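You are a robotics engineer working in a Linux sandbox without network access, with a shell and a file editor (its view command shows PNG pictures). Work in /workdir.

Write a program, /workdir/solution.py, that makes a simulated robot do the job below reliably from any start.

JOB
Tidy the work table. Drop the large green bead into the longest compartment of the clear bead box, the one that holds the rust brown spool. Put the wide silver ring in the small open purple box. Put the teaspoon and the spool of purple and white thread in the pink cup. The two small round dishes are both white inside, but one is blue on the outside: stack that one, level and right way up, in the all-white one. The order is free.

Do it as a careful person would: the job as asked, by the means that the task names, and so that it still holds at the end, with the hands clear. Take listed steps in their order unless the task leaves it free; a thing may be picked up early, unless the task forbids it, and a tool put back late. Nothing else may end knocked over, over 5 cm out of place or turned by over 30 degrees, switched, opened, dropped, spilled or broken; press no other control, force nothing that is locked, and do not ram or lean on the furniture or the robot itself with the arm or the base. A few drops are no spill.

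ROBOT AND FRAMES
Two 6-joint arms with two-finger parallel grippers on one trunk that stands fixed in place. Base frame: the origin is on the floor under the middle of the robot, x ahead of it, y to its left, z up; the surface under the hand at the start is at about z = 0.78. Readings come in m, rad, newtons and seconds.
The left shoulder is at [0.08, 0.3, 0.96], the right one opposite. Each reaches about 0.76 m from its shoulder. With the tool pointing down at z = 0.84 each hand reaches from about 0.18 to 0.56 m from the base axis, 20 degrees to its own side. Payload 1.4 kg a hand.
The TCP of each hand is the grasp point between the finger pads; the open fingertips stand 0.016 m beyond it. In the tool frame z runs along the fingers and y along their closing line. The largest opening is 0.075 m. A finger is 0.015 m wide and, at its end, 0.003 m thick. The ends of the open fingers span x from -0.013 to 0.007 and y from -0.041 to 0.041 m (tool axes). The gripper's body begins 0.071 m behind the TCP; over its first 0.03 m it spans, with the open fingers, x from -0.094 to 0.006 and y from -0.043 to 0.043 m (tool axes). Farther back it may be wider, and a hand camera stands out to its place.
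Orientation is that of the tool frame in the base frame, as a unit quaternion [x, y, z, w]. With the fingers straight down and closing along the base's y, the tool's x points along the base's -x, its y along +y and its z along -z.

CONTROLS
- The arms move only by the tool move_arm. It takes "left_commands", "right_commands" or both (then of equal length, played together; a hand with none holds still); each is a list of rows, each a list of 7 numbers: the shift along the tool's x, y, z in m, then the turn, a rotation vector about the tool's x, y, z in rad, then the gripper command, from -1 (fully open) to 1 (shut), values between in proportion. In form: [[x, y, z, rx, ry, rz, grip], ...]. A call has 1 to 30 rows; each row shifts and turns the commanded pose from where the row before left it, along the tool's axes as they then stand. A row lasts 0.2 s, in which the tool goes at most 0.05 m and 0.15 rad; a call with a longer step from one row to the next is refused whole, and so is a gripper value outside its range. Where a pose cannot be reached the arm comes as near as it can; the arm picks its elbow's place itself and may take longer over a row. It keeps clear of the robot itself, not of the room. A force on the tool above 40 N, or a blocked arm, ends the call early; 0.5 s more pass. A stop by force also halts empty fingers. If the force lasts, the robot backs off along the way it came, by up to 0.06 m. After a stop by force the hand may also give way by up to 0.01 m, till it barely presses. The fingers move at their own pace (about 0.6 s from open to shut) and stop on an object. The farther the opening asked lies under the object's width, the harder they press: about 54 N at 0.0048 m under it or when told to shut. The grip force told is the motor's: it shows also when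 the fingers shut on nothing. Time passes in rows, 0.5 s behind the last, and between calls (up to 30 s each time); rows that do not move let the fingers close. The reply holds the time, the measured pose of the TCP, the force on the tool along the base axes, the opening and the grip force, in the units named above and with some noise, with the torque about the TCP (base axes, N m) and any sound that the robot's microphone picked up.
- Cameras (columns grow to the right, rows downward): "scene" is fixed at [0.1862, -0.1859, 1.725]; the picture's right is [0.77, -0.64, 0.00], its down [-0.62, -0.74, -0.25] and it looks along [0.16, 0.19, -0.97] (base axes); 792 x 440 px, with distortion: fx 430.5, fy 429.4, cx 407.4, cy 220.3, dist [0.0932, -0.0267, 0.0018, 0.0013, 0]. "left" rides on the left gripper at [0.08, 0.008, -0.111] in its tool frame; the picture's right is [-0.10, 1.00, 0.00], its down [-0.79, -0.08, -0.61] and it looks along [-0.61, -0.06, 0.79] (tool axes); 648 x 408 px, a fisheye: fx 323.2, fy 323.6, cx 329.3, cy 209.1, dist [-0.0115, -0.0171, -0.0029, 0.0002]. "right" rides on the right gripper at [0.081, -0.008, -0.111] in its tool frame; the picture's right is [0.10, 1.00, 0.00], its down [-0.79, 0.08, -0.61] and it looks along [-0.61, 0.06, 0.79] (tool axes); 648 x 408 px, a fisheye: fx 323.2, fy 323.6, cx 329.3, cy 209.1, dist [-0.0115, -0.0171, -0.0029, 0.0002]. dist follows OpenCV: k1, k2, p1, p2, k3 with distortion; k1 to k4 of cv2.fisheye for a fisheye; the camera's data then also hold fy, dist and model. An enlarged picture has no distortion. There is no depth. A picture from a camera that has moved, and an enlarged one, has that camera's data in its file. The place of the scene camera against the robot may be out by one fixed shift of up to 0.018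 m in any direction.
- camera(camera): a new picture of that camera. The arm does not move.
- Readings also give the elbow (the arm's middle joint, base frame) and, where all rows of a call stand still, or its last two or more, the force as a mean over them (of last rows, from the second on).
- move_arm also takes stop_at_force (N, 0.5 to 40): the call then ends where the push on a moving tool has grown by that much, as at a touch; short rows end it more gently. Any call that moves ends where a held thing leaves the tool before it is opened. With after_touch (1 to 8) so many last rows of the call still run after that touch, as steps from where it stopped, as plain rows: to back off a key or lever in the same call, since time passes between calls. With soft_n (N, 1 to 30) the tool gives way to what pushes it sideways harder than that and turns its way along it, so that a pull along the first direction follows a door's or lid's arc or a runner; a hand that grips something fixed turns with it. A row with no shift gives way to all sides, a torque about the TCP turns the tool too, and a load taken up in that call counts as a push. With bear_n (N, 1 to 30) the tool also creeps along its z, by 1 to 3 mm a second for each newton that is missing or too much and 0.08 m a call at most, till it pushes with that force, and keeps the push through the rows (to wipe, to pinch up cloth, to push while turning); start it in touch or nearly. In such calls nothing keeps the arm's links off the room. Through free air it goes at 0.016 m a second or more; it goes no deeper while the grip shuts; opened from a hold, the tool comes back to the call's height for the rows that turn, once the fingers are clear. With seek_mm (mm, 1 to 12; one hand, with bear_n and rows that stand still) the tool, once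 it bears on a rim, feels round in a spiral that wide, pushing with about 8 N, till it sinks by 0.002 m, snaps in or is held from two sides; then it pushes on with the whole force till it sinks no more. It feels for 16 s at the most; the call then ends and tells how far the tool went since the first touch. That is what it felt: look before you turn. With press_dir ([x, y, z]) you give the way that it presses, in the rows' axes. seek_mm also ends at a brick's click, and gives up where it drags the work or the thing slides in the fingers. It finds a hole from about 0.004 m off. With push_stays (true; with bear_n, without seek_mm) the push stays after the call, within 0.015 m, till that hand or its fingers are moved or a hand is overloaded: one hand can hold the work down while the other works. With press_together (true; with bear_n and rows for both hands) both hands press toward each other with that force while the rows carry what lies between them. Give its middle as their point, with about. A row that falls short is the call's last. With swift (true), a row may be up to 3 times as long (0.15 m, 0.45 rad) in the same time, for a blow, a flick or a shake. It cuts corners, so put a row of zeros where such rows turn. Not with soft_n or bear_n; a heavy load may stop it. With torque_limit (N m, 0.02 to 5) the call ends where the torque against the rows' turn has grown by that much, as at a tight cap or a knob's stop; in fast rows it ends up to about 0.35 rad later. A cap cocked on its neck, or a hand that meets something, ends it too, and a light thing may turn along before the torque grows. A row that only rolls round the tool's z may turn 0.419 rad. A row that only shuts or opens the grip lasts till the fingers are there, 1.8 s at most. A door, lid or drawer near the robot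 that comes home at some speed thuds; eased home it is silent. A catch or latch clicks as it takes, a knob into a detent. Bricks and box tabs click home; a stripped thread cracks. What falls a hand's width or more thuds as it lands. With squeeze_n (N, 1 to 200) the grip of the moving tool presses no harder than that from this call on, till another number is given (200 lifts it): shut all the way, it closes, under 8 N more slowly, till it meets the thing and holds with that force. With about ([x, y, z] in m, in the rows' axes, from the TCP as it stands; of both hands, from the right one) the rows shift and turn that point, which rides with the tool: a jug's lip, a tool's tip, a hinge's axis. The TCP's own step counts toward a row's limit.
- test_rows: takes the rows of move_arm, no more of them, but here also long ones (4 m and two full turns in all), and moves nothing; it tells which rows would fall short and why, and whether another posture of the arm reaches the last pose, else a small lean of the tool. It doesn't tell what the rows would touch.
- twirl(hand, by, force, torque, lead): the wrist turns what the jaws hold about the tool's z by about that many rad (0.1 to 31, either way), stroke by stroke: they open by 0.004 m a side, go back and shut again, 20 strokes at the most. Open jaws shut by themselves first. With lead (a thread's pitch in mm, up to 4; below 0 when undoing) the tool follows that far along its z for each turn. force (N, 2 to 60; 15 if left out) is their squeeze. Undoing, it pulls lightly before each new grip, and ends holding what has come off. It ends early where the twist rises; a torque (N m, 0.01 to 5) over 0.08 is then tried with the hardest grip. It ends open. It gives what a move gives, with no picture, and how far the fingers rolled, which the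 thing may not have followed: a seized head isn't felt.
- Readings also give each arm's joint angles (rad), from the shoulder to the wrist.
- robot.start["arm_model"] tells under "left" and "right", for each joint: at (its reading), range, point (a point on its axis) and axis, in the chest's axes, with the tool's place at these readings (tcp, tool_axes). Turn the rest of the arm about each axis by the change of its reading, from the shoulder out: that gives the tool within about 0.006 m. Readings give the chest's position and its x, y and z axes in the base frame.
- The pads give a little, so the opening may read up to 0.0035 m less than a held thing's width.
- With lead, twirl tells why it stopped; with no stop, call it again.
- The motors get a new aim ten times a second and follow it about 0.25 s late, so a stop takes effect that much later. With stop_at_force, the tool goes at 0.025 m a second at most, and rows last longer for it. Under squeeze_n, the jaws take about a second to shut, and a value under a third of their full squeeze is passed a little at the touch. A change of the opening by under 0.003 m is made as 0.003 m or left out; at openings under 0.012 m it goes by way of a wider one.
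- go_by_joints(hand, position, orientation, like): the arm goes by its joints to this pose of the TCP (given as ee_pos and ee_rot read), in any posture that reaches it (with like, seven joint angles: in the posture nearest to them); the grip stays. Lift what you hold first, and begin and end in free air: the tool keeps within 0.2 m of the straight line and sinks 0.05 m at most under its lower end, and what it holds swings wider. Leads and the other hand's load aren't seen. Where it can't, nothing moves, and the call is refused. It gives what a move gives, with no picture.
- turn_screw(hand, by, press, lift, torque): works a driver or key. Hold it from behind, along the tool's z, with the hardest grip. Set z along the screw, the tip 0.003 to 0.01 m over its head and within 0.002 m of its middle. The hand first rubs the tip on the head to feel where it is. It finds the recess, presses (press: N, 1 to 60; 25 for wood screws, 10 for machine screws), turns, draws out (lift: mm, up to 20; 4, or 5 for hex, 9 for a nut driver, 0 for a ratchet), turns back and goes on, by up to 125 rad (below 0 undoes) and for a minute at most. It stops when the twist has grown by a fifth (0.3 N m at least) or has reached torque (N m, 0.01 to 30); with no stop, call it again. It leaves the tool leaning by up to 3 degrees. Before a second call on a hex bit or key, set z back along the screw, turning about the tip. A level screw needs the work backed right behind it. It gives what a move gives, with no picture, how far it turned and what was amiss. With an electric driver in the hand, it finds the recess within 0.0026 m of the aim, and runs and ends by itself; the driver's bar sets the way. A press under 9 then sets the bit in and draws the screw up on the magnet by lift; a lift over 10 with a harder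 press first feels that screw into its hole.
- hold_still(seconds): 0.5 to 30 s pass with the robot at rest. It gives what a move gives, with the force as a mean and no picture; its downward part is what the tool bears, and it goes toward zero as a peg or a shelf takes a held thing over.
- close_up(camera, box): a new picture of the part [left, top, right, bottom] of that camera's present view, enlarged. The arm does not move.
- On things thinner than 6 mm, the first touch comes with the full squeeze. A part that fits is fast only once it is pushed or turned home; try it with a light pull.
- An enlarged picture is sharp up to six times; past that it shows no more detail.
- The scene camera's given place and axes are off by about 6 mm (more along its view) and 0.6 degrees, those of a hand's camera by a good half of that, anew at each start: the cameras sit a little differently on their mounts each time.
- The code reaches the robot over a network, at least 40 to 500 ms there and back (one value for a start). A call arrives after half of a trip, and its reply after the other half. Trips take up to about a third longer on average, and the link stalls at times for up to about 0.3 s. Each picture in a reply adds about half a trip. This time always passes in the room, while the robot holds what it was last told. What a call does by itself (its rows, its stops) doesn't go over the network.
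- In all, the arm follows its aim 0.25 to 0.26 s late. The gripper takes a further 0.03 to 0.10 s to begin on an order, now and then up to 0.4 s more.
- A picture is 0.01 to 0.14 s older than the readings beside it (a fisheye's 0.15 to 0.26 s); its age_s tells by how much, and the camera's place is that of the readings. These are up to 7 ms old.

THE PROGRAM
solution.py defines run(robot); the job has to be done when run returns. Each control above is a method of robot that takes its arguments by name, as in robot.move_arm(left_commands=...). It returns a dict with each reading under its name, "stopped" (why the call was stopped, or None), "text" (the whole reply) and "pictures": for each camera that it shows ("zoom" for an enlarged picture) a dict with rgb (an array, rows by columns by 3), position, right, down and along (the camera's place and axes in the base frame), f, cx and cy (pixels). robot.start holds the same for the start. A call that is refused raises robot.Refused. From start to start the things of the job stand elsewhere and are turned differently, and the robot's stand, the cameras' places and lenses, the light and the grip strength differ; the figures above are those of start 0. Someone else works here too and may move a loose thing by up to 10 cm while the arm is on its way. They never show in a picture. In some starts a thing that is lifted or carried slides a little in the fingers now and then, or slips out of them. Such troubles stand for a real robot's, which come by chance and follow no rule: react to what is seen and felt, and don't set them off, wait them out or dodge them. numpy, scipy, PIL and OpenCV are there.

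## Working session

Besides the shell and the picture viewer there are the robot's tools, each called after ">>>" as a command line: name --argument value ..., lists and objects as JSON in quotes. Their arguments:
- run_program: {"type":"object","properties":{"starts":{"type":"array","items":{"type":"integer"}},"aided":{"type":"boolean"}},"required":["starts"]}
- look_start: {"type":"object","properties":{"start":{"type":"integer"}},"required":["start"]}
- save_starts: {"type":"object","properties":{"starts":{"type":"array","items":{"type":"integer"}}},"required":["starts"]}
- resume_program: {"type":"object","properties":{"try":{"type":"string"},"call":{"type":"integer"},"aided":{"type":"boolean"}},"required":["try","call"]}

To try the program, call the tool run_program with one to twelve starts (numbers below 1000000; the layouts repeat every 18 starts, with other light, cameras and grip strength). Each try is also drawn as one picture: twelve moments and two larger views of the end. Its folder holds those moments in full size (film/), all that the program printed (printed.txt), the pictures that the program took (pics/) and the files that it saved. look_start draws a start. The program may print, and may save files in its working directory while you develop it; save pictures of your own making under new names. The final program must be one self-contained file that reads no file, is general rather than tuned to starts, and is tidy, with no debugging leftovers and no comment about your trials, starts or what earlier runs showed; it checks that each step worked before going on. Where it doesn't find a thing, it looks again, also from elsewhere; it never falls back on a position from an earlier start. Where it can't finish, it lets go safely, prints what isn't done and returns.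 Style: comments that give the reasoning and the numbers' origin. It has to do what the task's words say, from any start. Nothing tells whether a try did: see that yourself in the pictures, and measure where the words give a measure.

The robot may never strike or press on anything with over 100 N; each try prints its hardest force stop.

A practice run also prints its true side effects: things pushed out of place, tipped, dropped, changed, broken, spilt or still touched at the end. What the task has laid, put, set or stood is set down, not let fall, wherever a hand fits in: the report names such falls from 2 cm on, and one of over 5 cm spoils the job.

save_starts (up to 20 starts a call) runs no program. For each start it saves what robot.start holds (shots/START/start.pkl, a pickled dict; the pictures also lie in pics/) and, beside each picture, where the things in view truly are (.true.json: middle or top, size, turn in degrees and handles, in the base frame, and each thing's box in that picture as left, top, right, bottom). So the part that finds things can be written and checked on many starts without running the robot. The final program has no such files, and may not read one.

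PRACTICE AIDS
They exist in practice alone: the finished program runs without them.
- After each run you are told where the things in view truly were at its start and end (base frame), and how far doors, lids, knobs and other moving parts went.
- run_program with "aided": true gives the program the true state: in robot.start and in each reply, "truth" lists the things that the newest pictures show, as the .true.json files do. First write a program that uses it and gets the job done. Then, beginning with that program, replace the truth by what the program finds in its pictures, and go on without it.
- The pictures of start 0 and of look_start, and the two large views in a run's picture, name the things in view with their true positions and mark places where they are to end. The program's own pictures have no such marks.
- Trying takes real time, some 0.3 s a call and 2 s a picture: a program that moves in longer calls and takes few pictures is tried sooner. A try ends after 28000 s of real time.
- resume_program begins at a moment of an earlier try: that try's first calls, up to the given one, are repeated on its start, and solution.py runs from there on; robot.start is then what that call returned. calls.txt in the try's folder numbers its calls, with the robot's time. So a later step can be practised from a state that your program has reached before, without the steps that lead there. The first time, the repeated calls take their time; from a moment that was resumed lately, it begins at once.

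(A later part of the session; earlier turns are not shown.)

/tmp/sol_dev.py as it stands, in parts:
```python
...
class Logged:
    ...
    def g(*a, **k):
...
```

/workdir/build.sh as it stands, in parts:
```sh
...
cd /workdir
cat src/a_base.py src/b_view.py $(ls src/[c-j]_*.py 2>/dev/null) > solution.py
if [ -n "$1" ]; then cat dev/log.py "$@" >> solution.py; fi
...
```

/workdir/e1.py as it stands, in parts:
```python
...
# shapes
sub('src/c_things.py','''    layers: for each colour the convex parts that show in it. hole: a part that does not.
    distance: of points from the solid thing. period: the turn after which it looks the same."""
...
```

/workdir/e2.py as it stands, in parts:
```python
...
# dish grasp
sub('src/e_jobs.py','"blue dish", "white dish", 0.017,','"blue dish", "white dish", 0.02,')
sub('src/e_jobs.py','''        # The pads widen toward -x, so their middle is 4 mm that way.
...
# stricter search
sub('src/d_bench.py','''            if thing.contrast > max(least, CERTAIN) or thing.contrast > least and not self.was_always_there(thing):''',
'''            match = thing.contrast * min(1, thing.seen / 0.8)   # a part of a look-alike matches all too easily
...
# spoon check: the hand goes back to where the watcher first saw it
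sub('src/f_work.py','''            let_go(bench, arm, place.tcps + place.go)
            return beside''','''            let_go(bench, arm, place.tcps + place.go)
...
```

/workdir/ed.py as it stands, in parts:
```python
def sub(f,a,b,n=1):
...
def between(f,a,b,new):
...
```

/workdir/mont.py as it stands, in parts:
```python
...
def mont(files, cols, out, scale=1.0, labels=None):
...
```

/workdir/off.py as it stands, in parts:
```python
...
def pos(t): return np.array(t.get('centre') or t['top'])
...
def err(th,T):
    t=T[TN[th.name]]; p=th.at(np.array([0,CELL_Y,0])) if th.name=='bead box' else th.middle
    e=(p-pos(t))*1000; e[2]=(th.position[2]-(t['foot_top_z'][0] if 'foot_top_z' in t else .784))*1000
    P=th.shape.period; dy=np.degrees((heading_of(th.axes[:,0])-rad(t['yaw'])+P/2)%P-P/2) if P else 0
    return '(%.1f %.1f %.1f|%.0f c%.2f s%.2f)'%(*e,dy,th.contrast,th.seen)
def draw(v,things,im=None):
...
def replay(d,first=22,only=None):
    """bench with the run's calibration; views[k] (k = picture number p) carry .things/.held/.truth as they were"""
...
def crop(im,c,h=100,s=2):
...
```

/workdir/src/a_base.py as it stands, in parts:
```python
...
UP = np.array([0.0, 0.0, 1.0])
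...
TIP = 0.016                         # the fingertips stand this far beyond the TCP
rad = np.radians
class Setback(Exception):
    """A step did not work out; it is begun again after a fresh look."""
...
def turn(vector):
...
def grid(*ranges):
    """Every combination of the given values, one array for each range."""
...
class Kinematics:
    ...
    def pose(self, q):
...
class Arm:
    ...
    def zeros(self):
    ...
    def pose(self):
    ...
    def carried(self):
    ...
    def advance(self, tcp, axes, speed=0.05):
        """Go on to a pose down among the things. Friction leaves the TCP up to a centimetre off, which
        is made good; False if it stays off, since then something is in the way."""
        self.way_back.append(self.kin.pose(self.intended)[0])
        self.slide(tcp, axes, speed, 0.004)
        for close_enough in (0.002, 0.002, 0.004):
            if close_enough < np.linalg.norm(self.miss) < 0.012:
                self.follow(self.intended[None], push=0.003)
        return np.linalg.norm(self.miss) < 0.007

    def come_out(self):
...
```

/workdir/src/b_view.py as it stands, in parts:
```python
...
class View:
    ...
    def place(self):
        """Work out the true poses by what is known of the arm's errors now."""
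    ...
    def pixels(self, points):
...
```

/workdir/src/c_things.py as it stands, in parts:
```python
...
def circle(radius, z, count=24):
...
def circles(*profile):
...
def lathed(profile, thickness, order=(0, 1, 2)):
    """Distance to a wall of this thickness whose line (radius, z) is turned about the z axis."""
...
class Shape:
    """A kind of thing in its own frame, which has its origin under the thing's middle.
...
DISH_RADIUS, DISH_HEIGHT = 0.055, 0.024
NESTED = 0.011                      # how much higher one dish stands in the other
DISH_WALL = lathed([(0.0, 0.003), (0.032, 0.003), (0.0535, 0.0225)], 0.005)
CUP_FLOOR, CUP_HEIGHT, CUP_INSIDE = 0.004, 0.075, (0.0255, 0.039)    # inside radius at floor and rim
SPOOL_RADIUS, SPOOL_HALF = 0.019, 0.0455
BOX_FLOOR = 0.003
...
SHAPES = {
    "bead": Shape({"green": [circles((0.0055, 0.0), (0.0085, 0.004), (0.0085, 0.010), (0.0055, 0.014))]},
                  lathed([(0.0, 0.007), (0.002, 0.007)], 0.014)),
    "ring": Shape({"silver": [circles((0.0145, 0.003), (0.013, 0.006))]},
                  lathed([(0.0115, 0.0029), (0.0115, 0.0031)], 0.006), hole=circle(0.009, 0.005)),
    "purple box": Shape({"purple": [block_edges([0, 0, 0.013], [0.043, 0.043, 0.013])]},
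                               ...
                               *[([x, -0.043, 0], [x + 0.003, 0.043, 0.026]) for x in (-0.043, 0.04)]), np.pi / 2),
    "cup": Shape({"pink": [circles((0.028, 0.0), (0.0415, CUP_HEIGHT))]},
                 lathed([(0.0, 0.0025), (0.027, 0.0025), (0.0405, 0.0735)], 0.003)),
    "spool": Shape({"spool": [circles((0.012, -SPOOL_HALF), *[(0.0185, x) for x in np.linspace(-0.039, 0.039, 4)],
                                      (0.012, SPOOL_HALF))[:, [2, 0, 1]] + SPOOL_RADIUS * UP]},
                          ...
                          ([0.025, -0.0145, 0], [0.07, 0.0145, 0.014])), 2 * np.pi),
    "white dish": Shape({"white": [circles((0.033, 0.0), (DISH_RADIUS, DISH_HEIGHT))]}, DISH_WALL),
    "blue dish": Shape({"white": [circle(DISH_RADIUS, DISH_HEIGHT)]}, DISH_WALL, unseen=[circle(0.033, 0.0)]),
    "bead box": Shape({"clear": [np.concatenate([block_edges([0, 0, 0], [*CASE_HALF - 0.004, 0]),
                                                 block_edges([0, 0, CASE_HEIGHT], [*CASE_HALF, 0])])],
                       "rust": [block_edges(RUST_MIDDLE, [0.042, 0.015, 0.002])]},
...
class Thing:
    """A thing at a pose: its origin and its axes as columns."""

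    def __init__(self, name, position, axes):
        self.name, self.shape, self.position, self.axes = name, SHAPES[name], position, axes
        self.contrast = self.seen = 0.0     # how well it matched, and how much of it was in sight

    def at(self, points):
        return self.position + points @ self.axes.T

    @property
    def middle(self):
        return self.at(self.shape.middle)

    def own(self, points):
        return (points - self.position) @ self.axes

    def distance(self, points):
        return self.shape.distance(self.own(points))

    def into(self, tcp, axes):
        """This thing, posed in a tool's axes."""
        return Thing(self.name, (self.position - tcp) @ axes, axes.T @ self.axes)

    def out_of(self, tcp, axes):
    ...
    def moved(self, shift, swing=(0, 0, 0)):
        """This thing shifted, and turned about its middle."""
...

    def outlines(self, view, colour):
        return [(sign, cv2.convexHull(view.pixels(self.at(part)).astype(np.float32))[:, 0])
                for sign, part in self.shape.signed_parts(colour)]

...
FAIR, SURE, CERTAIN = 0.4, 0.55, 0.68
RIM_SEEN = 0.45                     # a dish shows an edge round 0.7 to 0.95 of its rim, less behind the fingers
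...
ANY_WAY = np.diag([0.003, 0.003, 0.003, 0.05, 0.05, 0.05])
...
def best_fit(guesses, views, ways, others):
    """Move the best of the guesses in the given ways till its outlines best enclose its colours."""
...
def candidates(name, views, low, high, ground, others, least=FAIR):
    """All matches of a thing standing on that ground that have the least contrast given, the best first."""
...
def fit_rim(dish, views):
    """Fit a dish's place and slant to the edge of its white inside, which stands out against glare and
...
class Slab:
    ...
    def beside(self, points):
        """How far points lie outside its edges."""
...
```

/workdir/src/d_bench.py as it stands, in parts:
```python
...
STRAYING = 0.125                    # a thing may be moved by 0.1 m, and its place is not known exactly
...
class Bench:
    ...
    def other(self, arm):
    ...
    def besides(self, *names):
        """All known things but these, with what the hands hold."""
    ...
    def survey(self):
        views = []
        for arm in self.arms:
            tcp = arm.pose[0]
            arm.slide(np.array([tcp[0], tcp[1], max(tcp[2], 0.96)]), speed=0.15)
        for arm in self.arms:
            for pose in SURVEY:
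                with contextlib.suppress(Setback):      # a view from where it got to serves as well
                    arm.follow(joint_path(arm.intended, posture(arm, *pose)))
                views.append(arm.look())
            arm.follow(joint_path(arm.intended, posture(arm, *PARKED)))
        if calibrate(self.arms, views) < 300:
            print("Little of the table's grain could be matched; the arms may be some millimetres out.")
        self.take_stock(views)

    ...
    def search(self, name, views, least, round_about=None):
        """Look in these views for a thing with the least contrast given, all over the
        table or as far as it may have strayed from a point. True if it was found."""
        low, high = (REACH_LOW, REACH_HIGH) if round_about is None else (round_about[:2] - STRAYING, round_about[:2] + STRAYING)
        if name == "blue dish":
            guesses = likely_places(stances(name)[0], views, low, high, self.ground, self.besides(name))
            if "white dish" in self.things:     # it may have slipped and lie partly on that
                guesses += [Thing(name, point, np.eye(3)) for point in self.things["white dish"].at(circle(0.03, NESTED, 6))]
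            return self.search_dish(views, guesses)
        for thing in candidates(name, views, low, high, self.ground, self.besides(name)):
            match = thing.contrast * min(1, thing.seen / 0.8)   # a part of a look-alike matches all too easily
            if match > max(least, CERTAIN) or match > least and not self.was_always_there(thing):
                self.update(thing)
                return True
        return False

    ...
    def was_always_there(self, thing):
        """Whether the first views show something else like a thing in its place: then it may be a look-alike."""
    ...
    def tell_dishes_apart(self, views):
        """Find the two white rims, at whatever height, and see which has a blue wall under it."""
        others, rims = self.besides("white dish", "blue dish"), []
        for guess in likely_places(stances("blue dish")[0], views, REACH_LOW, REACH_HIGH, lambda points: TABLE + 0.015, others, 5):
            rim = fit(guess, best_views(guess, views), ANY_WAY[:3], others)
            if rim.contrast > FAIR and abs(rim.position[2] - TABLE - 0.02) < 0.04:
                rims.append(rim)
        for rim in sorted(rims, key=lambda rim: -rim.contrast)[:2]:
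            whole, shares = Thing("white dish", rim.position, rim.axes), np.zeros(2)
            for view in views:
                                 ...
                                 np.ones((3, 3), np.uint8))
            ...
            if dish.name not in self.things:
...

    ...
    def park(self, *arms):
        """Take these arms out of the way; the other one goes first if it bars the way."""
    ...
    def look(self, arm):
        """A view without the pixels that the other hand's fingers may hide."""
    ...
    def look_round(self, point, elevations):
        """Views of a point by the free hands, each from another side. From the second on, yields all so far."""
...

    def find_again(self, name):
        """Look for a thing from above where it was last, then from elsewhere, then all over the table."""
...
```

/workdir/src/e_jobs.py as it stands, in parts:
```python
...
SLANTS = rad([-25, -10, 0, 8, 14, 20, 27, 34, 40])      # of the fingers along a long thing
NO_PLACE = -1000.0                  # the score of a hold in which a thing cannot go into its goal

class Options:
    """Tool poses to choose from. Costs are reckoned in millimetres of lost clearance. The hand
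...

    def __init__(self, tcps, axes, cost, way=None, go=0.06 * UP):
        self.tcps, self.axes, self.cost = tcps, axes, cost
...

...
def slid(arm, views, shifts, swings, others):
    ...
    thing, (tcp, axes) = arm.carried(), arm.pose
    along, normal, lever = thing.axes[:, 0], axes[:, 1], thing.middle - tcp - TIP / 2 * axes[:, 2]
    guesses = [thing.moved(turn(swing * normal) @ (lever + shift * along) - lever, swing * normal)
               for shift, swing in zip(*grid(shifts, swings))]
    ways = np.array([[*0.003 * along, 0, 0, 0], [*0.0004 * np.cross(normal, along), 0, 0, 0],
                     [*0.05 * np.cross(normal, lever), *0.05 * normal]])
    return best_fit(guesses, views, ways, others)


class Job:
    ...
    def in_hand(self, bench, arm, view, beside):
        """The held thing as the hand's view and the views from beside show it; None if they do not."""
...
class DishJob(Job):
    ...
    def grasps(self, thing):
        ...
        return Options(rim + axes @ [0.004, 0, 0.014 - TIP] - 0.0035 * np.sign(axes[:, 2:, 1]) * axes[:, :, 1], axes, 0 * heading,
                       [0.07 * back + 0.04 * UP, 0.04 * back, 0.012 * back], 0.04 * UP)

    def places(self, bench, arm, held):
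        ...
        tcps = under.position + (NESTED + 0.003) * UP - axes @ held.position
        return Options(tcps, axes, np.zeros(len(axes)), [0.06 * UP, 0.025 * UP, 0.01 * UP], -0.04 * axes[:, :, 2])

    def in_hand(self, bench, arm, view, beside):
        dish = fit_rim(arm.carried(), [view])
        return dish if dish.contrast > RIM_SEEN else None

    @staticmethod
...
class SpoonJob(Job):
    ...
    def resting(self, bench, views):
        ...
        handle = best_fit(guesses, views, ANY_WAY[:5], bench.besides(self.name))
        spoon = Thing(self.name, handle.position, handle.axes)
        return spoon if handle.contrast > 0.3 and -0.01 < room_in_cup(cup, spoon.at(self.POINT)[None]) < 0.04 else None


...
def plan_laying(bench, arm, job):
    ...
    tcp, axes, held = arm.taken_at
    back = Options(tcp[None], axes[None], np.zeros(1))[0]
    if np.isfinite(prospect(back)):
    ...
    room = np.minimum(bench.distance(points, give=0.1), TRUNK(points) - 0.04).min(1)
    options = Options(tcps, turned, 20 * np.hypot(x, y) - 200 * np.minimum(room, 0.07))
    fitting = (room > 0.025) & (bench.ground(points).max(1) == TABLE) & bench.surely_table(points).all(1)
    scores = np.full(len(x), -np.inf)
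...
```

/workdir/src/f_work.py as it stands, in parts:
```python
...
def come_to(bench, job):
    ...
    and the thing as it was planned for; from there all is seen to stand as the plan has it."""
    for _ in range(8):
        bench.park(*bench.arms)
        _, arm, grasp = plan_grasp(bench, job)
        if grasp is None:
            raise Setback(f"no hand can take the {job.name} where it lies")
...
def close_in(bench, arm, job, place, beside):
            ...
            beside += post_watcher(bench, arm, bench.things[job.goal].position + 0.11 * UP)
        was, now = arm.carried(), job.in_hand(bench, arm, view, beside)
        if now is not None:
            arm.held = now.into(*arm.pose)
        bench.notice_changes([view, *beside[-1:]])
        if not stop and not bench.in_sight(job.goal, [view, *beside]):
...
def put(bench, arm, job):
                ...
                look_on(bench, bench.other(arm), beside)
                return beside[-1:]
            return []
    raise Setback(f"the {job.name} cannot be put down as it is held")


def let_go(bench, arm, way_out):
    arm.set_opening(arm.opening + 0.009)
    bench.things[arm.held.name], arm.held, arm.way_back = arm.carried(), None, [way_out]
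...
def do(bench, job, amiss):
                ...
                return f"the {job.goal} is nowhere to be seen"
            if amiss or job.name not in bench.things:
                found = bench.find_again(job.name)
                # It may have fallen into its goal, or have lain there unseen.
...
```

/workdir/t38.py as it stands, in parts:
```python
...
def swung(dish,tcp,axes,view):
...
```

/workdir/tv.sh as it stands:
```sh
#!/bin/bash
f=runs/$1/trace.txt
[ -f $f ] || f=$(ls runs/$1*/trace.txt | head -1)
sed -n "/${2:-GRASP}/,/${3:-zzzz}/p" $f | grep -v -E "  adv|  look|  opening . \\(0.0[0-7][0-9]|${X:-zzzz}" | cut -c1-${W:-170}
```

```bash
cd /workdir && W=150 X="prospect|PLACE|HOLD" ./tv.sh 028_start70 "GRASP spool" | tail -42; ls runs/028_start70 runs/028_start70/film
```

```text
1073 p229 1818.3 NO WAY left [ 0.092 -0.157  0.992] h-20 t50 camz+18
1073 p229 1818.3 NO WAY left [ 0.093 -0.15   0.991] h-19 t49 camz+10
1079 p231 1827.9 NOTICED cup [ 0.251 -0.208  0.818] c0.78 s1.00 err(-6.3 -4.6 2.5)
1079 p231 1827.9 follow_up True cup [ 0.251 -0.208  0.818] c0.77 s1.00 err(-6.3 -4.7 2.5)
1087 p233 1839.7 DISALLOWED left [ 0.134 -0.165  1.013] h-20 t50 camz+133 left hand would fall short: row 18, 19 (row 18: the arm would meet the robot
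1088 p233 1839.7 DISALLOWED left [ 0.134 -0.165  1.013] h-20 t50 camz+133 left hand would fall short: row 18, 19 (row 18: the arm would meet the robot
1089 p233 1839.7 DISALLOWED left [ 0.134 -0.165  1.013] h-20 t50 camz+133 left hand would fall short: row 19 (row 19: the arm would meet the robot's b
1090 p233 1839.7 DISALLOWED left [ 0.134 -0.165  1.013] h-20 t50 camz+133 left hand would fall short: row 18, 19 (row 18: the arm would meet the robot
1091 p233 1839.7 DISALLOWED left [ 0.134 -0.165  1.013] h-20 t50 camz+133 left hand would fall short: row 18, 19 (row 18: the arm would meet the robot
1092 p233 1839.7 DISALLOWED left [ 0.134 -0.165  1.013] h-20 t50 camz+133 left hand would fall short: row 19 (row 19: the arm would meet the robot's b
1092 p233 1839.7 NO WAY left [ 0.134 -0.165  1.013] h-20 t50 camz+133
1092 p233 1839.7 NO WAY left [ 0.135 -0.158  1.011] h-19 t49 camz+124
1098 p235 1850.8 follow_up True cup [ 0.254 -0.201  0.818] c0.55 s1.00 err(-2.7 1.7 2.5)
1109 p239 1866.7 BLOCKED r (-6.6 -5.0 -13.4) lead (1.7 1.2 -2.8) z0.9292 F [0. 0. 6.]
1122 p241 1887.9 follow_up True cup [ 0.241 -0.206  0.818] c0.64 s0.96 err(-6.4 2.7 2.5)
1130 p244 1900.0 BLOCKED r (-4.6 -5.3 -12.5) lead (1.8 1.4 -3.7) z0.9290 F [-0. -0.  7.]
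1147 p248 1926.1 follow_up True cup [ 0.235 -0.218  0.818] c0.80 s0.97 err(-4.5 -2.6 2.5)
1169 p253 1954.8 RELEASE spool [ 0.237 -0.214  0.834] c0.00 s0.00 err(-0.5 -0.5 -0.9) 44 low0.788 tilt 91
1177 p255 1967.9 follow_up True cup [ 0.221 -0.281  0.818] c0.84 s1.00 err(-2.2 -0.4 -0.5)
1180 p256 1971.9 follow_up True cup [ 0.222 -0.281  0.818] c0.78 s1.00 err(-1.2 -0.3 -0.5)
1180 p256 1971.9 DONE spool False spool [ 0.238 -0.213  0.835] c0.00 s0.00 err(-1.9 -1.3 9.6) -62
1184 p256 1983.0 find_again spool
1190 p258 1989.3 found True spool [ 0.238 -0.212  0.826] c0.71 s1.00 err(-1.8 0.2 0.5) 88
1192 p258 1993.3 GRASP spool 9 right [ 0.237 -0.217  0.867] h75 t23 camz+69 cpu1
1196 p259 2000.0 follow_up True spool [ 0.238 -0.212  0.826] c0.72 s0.84 err(-2.1 -0.0 0.5) 89
1198 p260 2003.4 follow_up True spool [ 0.238 -0.211  0.826] c0.69 s0.79 err(-1.9 1.1 0.5) -89
1203 p260 2012.5   opening r (0.0, 25) 0.0378 24.6 [ 0.2373 -0.216   0.8668]
1213 p263 2030.4 follow_up True cup [ 0.221 -0.281  0.818] c0.78 s1.00 err(-1.8 0.3 -0.5)
1226 p267 2049.1 RELEASE spool [ 0.22  -0.281  0.832] c0.00 s0.00 err(-1.9 1.9 -0.3) -81 low0.786 tilt 91
1231 p268 2055.6 NO WAY right [ 0.335 -0.37   0.939] h99 t25 camz+130
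1234 p269 2061.4 follow_up True cup [ 0.221 -0.281  0.818] c0.68 s0.72 err(-1.5 0.2 -0.5)
1234 p269 2061.4 DONE spool True spool [ 0.22  -0.284  0.827] c0.00 s0.00 err(-1.7 0.3 -2.1) 85
1234 p269 2061.4 find_again spoon
1244 p271 2081.8 found True spoon [0.228 0.014 0.787] c0.57 s1.00 err(-1.4 1.4 0.2) -1
1246 p271 2087.9 GRASP spoon -7 left [ 0.226 -0.018  0.797] h173 t9 camz+109 cpu1
1250 p272 2095.4 follow_up True spoon [0.228 0.016 0.787] c0.71 s0.60 err(-1.0 2.6 0.2) -1
1253 p273 2100.1 follow_up True spoon [0.228 0.016 0.787] c0.56 s0.71 err(-1.1 3.1 0.2) -2
1259 p273 2110.4   opening l (0.0, 25) 0.0069 34.0 [ 0.2278 -0.0191  0.7987]
1269 p276 2124.2 follow_up True cup [ 0.221 -0.28   0.818] c0.71 s0.72 err(-2.5 0.9 -0.5)
1300 p286 2166.2 RELEASE spoon [ 0.224 -0.266  0.865] c0.00 s0.00 err(-3.2 1.2 -2.2) 4 low0.797 tilt 80
1304 p287 2173.2 follow_up True cup [ 0.222 -0.277  0.818] c0.69 s0.67 err(-2.0 1.7 -0.5)
1304 p287 2173.2 DONE spoon True spoon [ 0.232 -0.276  0.855] c0.00 s0.00 err(2.6 -12.9 2.3) -73
runs/028_start70:
bench.pkl
calls.txt
film
film.png
log.pkl
pics
printed.txt
solution.py
trace.txt

runs/028_start70/film:
00_0s.png
01_50s.png
02_130s.png
03_218s.png
04_343s.png
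05_526s.png
06_803s.png
07_995s.png
08_1225s.png
09_1507s.png
10_1857s.png
11_2185s.png
```

```bash
cd /workdir && cat > t39.py <<'E'
exec(open('off.py').read())
CUP=circles((0.028,0.0),(0.0415,CUP_HEIGHT))
SHAPES["fallen cup"]=Shape({"pink":[(CUP-CUP_HEIGHT/2*UP)@turn([0,-rad(80),0])+0.034*UP]},None,2*np.pi)
ims=[]
for spec in sys.argv[1:]:
    d,*groups=spec.split(':'); groups=[list(map(int,g.split(','))) for g in groups]
    B,V=replay('runs/'+d,0,sum(groups,[]))
    for ks in groups:
        vs=[V[k] for k in ks]; B.things=vs[-1].things; T=vs[-1].truth.get('cup'); near=pos(T)
        r=[candidates(n,vs,near[:2]-STRAYING,near[:2]+STRAYING,B.ground,B.besides('cup')) for n in ('cup','fallen cup')]
        print(d,ks,'true tilt',T.get('tilt'),[('%.2f s%.2f'%(x[0].contrast,x[0].seen) if x else None) for x in r])
        ims.append(crop(draw(vs[-1],[x[0] for x in r if x]),vs[-1].pixels(near),110,1.2))
mont(ims,5,'v/s.png',1)
E
python3 t39.py 028_start70:77,78:113,114:121,122:125,126:133,134:254,255:268,269; for r in 64 66 68 71; do grep -E "DONE spool" runs/028_start$r/trace.txt | cut -c1-60; done
```

```text
028_start70 [77, 78] true tilt 82 ['0.65 s0.59', '0.75 s0.69']
028_start70 [113, 114] true tilt 81 ['0.68 s1.00', '0.87 s1.00']
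028_start70 [121, 122] true tilt 81 ['0.64 s1.00', '0.87 s1.00']
028_start70 [125, 126] true tilt 81 ['0.57 s1.00', '0.84 s1.00']
028_start70 [133, 134] true tilt 81 ['0.65 s1.00', '0.85 s1.00']
028_start70 [254, 255] true tilt 0 ['0.84 s1.00', '0.51 s1.00']
028_start70 [268, 269] true tilt 0 ['0.68 s0.72', '0.42 s0.74']
226 p59 528.2 DONE spool True spool [ 0.508 -0.154  0.828] c
191 p53 426.5 DONE spool True spool [ 0.409 -0.091  0.828] c
203 p56 376.6 DONE spool True spool [ 0.507 -0.019  0.827] c
198 p53 451.9 DONE spool True spool [ 0.46  -0.024  0.827] c
```

View /workdir/v/s.png

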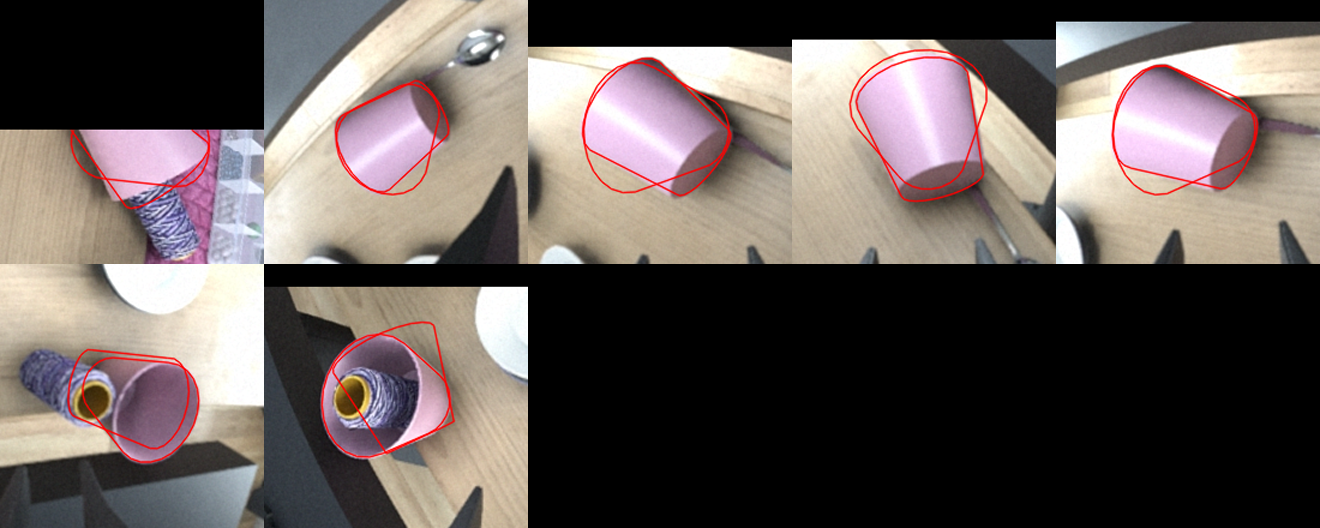

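```bash
cd /workdir && python3 - <<'E'
from ed import *
c='src/c_things.py'
sub(c,'''DISH_WALL = lathed(''','''DISH_HULL = circles((0.033, 0.0), (DISH_RADIUS, DISH_HEIGHT))
DISH_WALL = lathed(''')
sub(c,'''SPOOL_RADIUS, SPOOL_HALF = 0.019''','''CUP_HULL = circles((0.028, 0.0), (0.0415, CUP_HEIGHT))
SPOOL_RADIUS, SPOOL_HALF = 0.019''')
sub(c,'''    "cup": Shape({"pink": [circles((0.028, 0.0), (0.0415, CUP_HEIGHT))]},
                 lathed([(0.0, 0.0025), (0.027, 0.0025), (0.0405, 0.0735)], 0.003)),
''','''    "cup": Shape({"pink": [CUP_HULL]}, lathed([(0.0, 0.0025), (0.027, 0.0025), (0.0405, 0.0735)], 0.003)),
    "fallen cup": Shape({"pink": [(CUP_HULL - CUP_HEIGHT / 2 * UP) @ turn([0, rad(-80), 0]) + 0.034 * UP]}, None, 2 * np.pi),
''')
sub(c,'''    "white dish": Shape({"white": [circles((0.033, 0.0), (DISH_RADIUS, DISH_HEIGHT))]}, DISH_WALL),''','''    "white dish": Shape({"white": [DISH_HULL]}, DISH_WALL),''')
sub(c,'''unseen=[circle(0.033, 0.0)]),
''','''unseen=[circle(0.033, 0.0)]),
    "dish's outside": Shape({"navy": [DISH_HULL]}, None, hole=circle(DISH_RADIUS, DISH_HEIGHT)),
''')
sub(c,'''    def outlines(self, view, colour):''','''    def swung(self, pivot, swing):
        return Thing(self.name, pivot + turn(swing) @ (self.position - pivot), turn(swing) @ self.axes)

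    def named(self, name):
        """Another shape in this thing's place."""
        return Thing(name, self.position, self.axes)

    def outlines(self, view, colour):''')
sub('src/d_bench.py','''Thing("white dish", rim.position, rim.axes), np.zeros(2)''','''rim.named("white dish"), np.zeros(2)''')
sub('src/d_bench.py','''    def find_again(self, name):''','''    def cup_has_fallen(self):
        """Whether looks from two sides show the cup on its side; it then matches 0.1 to 0.3 better so than upright."""
        last = self.things["cup"].position
        views = next(self.look_round(last, (1.4, 1.0)), [])
        upright, fallen = (max([0.0] + [thing.contrast for thing in candidates(
            name, views, last[:2] - STRAYING, last[:2] + STRAYING, self.ground, self.besides("cup"))]) if views else 0.0
            for name in ("cup", "fallen cup"))
        return fallen > max(upright + 0.05, CERTAIN)

    def find_again(self, name):''')
e='src/e_jobs.py'
sub(e,'''NO_PLACE = -1000.0 ''','''LIFT = 0.07 * UP                    # enough for a dish that swings down in the fingers to come clear
NO_PLACE = -1000.0 ''')
sub(e,'''way=None, go=0.06 * UP):''','''way=None, go=LIFT):''')
sub(e,'''    along, normal, lever = thing.axes[:, 0], axes[:, 1], thing.middle - tcp - TIP / 2 * axes[:, 2]
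    guesses = [thing.moved(turn(swing * normal) @ (lever + shift * along) - lever, swing * normal)
               for shift, swing in zip(*grid(shifts, swings))]
    ways = np.array([[*0.003 * along, 0, 0, 0], [*0.0004 * np.cross(normal, along), 0, 0, 0],
                     [*0.05 * np.cross(normal, lever), *0.05 * normal]])''','''    along, normal, pads = thing.axes[:, 0], axes[:, 1], tcp + TIP / 2 * axes[:, 2]
    guesses = [thing.moved(shift * along).swung(pads, swing * normal) for shift, swing in zip(*grid(shifts, swings))]
    ways = np.array([[*0.003 * along, 0, 0, 0], [*0.0004 * np.cross(normal, along), 0, 0, 0],
                     [*0.05 * np.cross(normal, thing.middle - pads), *0.05 * normal]])''')
sub(e,'''[0.07 * back + 0.04 * UP, 0.04 * back, 0.012 * back], 0.04 * UP)''','''[0.07 * back + 0.04 * UP, 0.04 * back, 0.012 * back])''')
sub(e,'''[0.06 * UP, 0.025 * UP, 0.01 * UP], -0.04 * axes[:, :, 2])''','''[LIFT + 0.015 * UP, 0.025 * UP, 0.01 * UP], -0.04 * axes[:, :, 2])''')
sub(e,'''        dish = fit_rim(arm.carried(), [view])
        return dish if dish.contrast > RIM_SEEN else None
''','''        """By its rim or, if it has swung down so far that the hand sees that edge on, by its blue outside."""
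        dish, (tcp, axes) = fit_rim(arm.carried(), [view]), arm.pose
        if dish.contrast > RIM_SEEN:
            return dish
        guesses = [arm.carried().named("dish's outside").moved(out * axes[:, 2]).swung(tcp + TIP / 2 * axes[:, 2], axes @ [down, aside, 0])
                   for down, aside, out in zip(*grid(rad(np.arange(-60, 61, 7.5)), rad([-20, 0, 20]), [0, 0.008]))]
        outside = best_fit(guesses, [view], ANY_WAY[:5], [])
        return outside.named(self.name) if outside.contrast > SURE and outside.seen > 0.4 else None
''')
sub(e,'''        spoon = Thing(self.name, handle.position, handle.axes)
''','''        spoon = handle.named(self.name)
''')
sub(e,'''    back = Options(tcp[None], axes[None], np.zeros(1))[0]''','''    back = Options(tcp[None], axes[None], np.zeros(1), [LIFT])[0]''')
sub(e,'''200 * np.minimum(room, 0.07))
''','''200 * np.minimum(room, 0.07), [LIFT])
''')
f='src/f_work.py'
sub(f,'''        was, now = arm.carried(), job.in_hand(bench, arm, view, beside)
        if now is not None:
            arm.held = now.into(*arm.pose)
''','''        was = arm.carried()
        arm.held = (job.in_hand(bench, arm, view, beside) or was).into(*arm.pose)
''')
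sub(f,'''    for _ in range(8):
        arm.come_out()
        bench.park(bench.other(arm))
''','''    hindered = False
    for _ in range(8):
        arm.come_out()
        bench.park(bench.other(arm))
''')
sub(f,'''                return beside[-1:]
            return []
''','''                return beside[-1:]
            return []
        if arm.way_back and arm.held_up:
            if hindered:
                raise Setback(f"something is in the way into the {job.goal}")
            hindered = True
''')
sub(f,'''    arm.look()
    (tcp, axes), thing = arm.kin.pose(arm.intended), arm.carried()
''','''    arm.held = (job.in_hand(bench, arm, arm.look(), []) or arm.carried()).into(*arm.pose)
    (tcp, axes), thing = arm.kin.pose(arm.intended), arm.carried()
''')
sub(f,'''            if amiss or job.name not in bench.things:
''','''            if amiss and job.goal == "cup" and bench.cup_has_fallen():
                return "the cup has been knocked over"
            if amiss or job.name not in bench.things:
''')
a='src/a_base.py'
sub(a,'''    @property
    def opening(self):''','''    @property
    def held_up(self):
        """Whether it misses by more than friction leaves once that has been made good."""
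        return np.linalg.norm(self.miss) > 0.007

    @property
    def opening(self):''')
sub(a,'''        return np.linalg.norm(self.miss) < 0.007''','''        return not self.held_up''')
E
./build.sh dev/full.py; cat dev/dropdish.py; time python3 plan_test.py all 0 2 5 13 16
```

```text
2236 solution.py

# test: let the dish fall at an offset from the white dish
JOBS[:] = [DishJob()]
_put = put
def put(bench, arm, job):
    if not DEV.get('dropped'):
        DEV['dropped'] = 1
        off = DROP[int(bench.things['white dish'].position[0] > 0.4)]
        arm.come_out(); bench.park(bench.other(arm))
        place = plan_place(bench, arm, job, arm.held)[1]
        back = unit((arm.pose[0] - place.tcps) * [1, 1, 0])
        place.tcps = place.tcps + off * back + 0.01 * UP
        place.way = [place.way[0]]; place.go = place.way[0]
        bench.travel(arm, arm.kin.solve(place.tcps + 0.06 * UP, place.axes))
        tr('DROP at', off)
        arm.set_opening(0.04); arm.set_opening(0.0, 45)
        raise Setback('test drop')
    return _put(bench, arm, job)
DROP = [0.012, 0.028]
0 bead l z0.797 h0 t0 camz+111 sl0.58 f9 r51 -> z0.832 h-14 t45 camz+24 sl0.23 f8 r48 low0.818 sc-4 tot1 5s
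0 ring l z0.796 h0 t0 camz+111 sl0.47 f10 r55 -> z0.807 h105 t12 camz+125 sl0.69 f7 r53 low0.791 sc-7 tot-2 4s
0 blue  r z0.823 h15 t47 camz+74 sl0.54 f10 r33 -> z0.815 h74 t47 camz+74 sl0.70 f1 r27 low0.794 sc6 tot11 0s
0 spool r z0.806 h95 t34 camz+47 sl0.75 f19 r35 -> z0.880 h-30 t50 camz+133 sl0.33 f8 r55 low0.796 sc-6 tot-2 4s
0 spoon r z0.796 h-18 t7 camz+121 sl0.37 f9 r29 -> z0.890 h0 t77 camz-53 sl0.73 f10 r26 low0.802 sc-2 tot1 2s
2 bead l z0.797 h0 t0 camz+111 sl0.38 f11 r55 -> z0.849 h-29 t70 camz-27 sl0.10 f13 r13 low0.838 sc-20 tot-15 0s
2 ring l z0.796 h0 t0 camz+111 sl0.52 f10 r55 -> z0.807 h-90 t11 camz+125 sl0.60 f7 r53 low0.791 sc-7 tot-2 3s
2 blue  r z0.823 h0 t48 camz+74 sl0.27 f10 r33 -> z0.815 h-52 t48 camz+74 sl0.68 f1 r29 low0.794 sc6 tot11 0s
2 spool r z0.806 h48 t34 camz+47 sl0.61 f19 r32 -> z0.885 h-24 t56 camz+127 sl0.14 f9 r55 low0.802 sc-14 tot-10 1s
2 spoon l z0.796 h-110 t19 camz+132 sl0.23 f9 r37 -> z0.893 h-75 t74 camz-49 sl0.48 f10 r34 low0.796 sc1 tot2 2s
5 bead l z0.798 h-29 t23 camz+69 sl0.43 f11 r55 -> z0.837 h-29 t59 camz-4 sl0.22 f8 r26 low0.822 sc-6 tot-3 2s
5 ring l z0.796 h0 t0 camz+111 sl0.29 f10 r55 -> z0.807 h-165 t12 camz+125 sl0.50 f7 r53 low0.791 sc-7 tot-3 4s
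5 blue  r z0.823 h0 t48 camz+74 sl0.31 f10 r31 -> z0.815 h-15 t48 camz+74 sl0.37 f1 r48 low0.794 sc6 tot11 0s
5 spool r z0.806 h84 t34 camz+137 sl0.44 f19 r27 -> z0.864 h-29 t55 camz-4 sl0.51 f9 r53 low0.787 sc3 tot7 4s
5 spoon r z0.798 h8 t12 camz+119 sl0.25 f8 r55 -> z0.892 h0 t77 camz-53 sl0.68 f12 r28 low0.796 sc0 tot-5 2s
13 bead l z0.798 h-14 t34 camz+47 sl0.23 f11 r32 -> z0.851 h-29 t70 camz-27 sl0.12 f15 r16 low0.838 sc-19 tot-18 0s
13 ring l z0.797 h0 t23 camz+69 sl0.35 f10 r55 -> z0.808 h0 t0 camz+111 sl0.40 f9 r55 low0.788 sc-5 tot-3 3s
13 blue  r z0.823 h0 t48 camz+74 sl0.27 f10 r33 -> z0.815 h-37 t48 camz+74 sl0.78 f1 r26 low0.794 sc6 tot11 0s
13 spool r z0.805 h4 t39 camz+34 sl0.76 f19 r32 -> z0.879 h90 t50 camz+133 sl0.44 f7 r44 low0.796 sc-4 tot0 2s
13 spoon r z0.796 h-20 t27 camz+135 sl0.27 f9 r30 -> z0.893 h0 t68 camz-33 sl0.78 f9 r51 low0.796 sc1 tot2 3s
16 bead r z0.797 h0 t0 camz+111 sl0.42 f11 r26 -> z0.829 h29 t39 camz+40 sl0.23 f7 r44 low0.814 sc-4 tot1 9s
16 ring l z0.796 h0 t0 camz+111 sl0.72 f10 r55 -> z0.804 h165 t12 camz+125 sl0.75 f4 r35 low0.788 sc-8 tot-2 3s
16 blue  r z0.823 h0 t48 camz+74 sl0.44 f10 r33 -> z0.815 h105 t48 camz+74 sl0.41 f1 r25 low0.794 sc3 tot8 0s
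16 spool r z0.806 h109 t22 camz+130 sl0.77 f8 r19 -> z0.863 h-29 t64 camz-23 sl0.43 f8 r26 low0.787 sc0 tot-1 2s
16 spoon r z0.797 h95 t41 camz+33 sl0.55 f8 r27 -> z0.904 h89 t59 camz+125 sl0.31 f11 r55 low0.796 sc1 tot-3 3s
real	0m58.102s
user	1m10.598s
sys	0m0.084s
```

```bash
cd /workdir && python3 - <<'E'
from ed import *
between('src/d_bench.py','    def cup_has_fallen(self):','    def find_again(self, name):','''    def cup_has_fallen(self):
        """Whether looks from two sides show the cup on its side: that shape then matches better, by 0.1 to 0.3."""
        last, best = self.things["cup"].position, {"cup": 0.0, "fallen cup": 0.0}
        for views, name in itertools.product(self.look_round(last, (1.4, 1.0)), best):
            for thing in candidates(name, views, last[:2] - STRAYING, last[:2] + STRAYING, self.ground, self.besides("cup")):
                best[name] = max(best[name], thing.match)
        return best["fallen cup"] > max(best["cup"] + 0.05, CERTAIN)

''')
sub('src/d_bench.py','''            match = thing.contrast * min(1, thing.seen / 0.8)   # a part of a look-alike matches all too easily
            if match > max(least, CERTAIN) or match > least and not self.was_always_there(thing):''','''            if thing.match > max(least, CERTAIN) or thing.match > least and not self.was_always_there(thing):''')
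sub('src/c_things.py','''    def own(self, points):''','''    @property
    def match(self):
        """Its contrast, less if only a part shows: a part of a look-alike matches all too easily."""
        return self.contrast * min(1, self.seen / 0.8)

    def own(self, points):''')
E
echo "wrap_fn(Bench, 'cup_has_fallen', lambda r, b: tr('cup fallen?', r))" >> dev/full.py
./build.sh dev/full.py
```

```text
2240 solution.py
```

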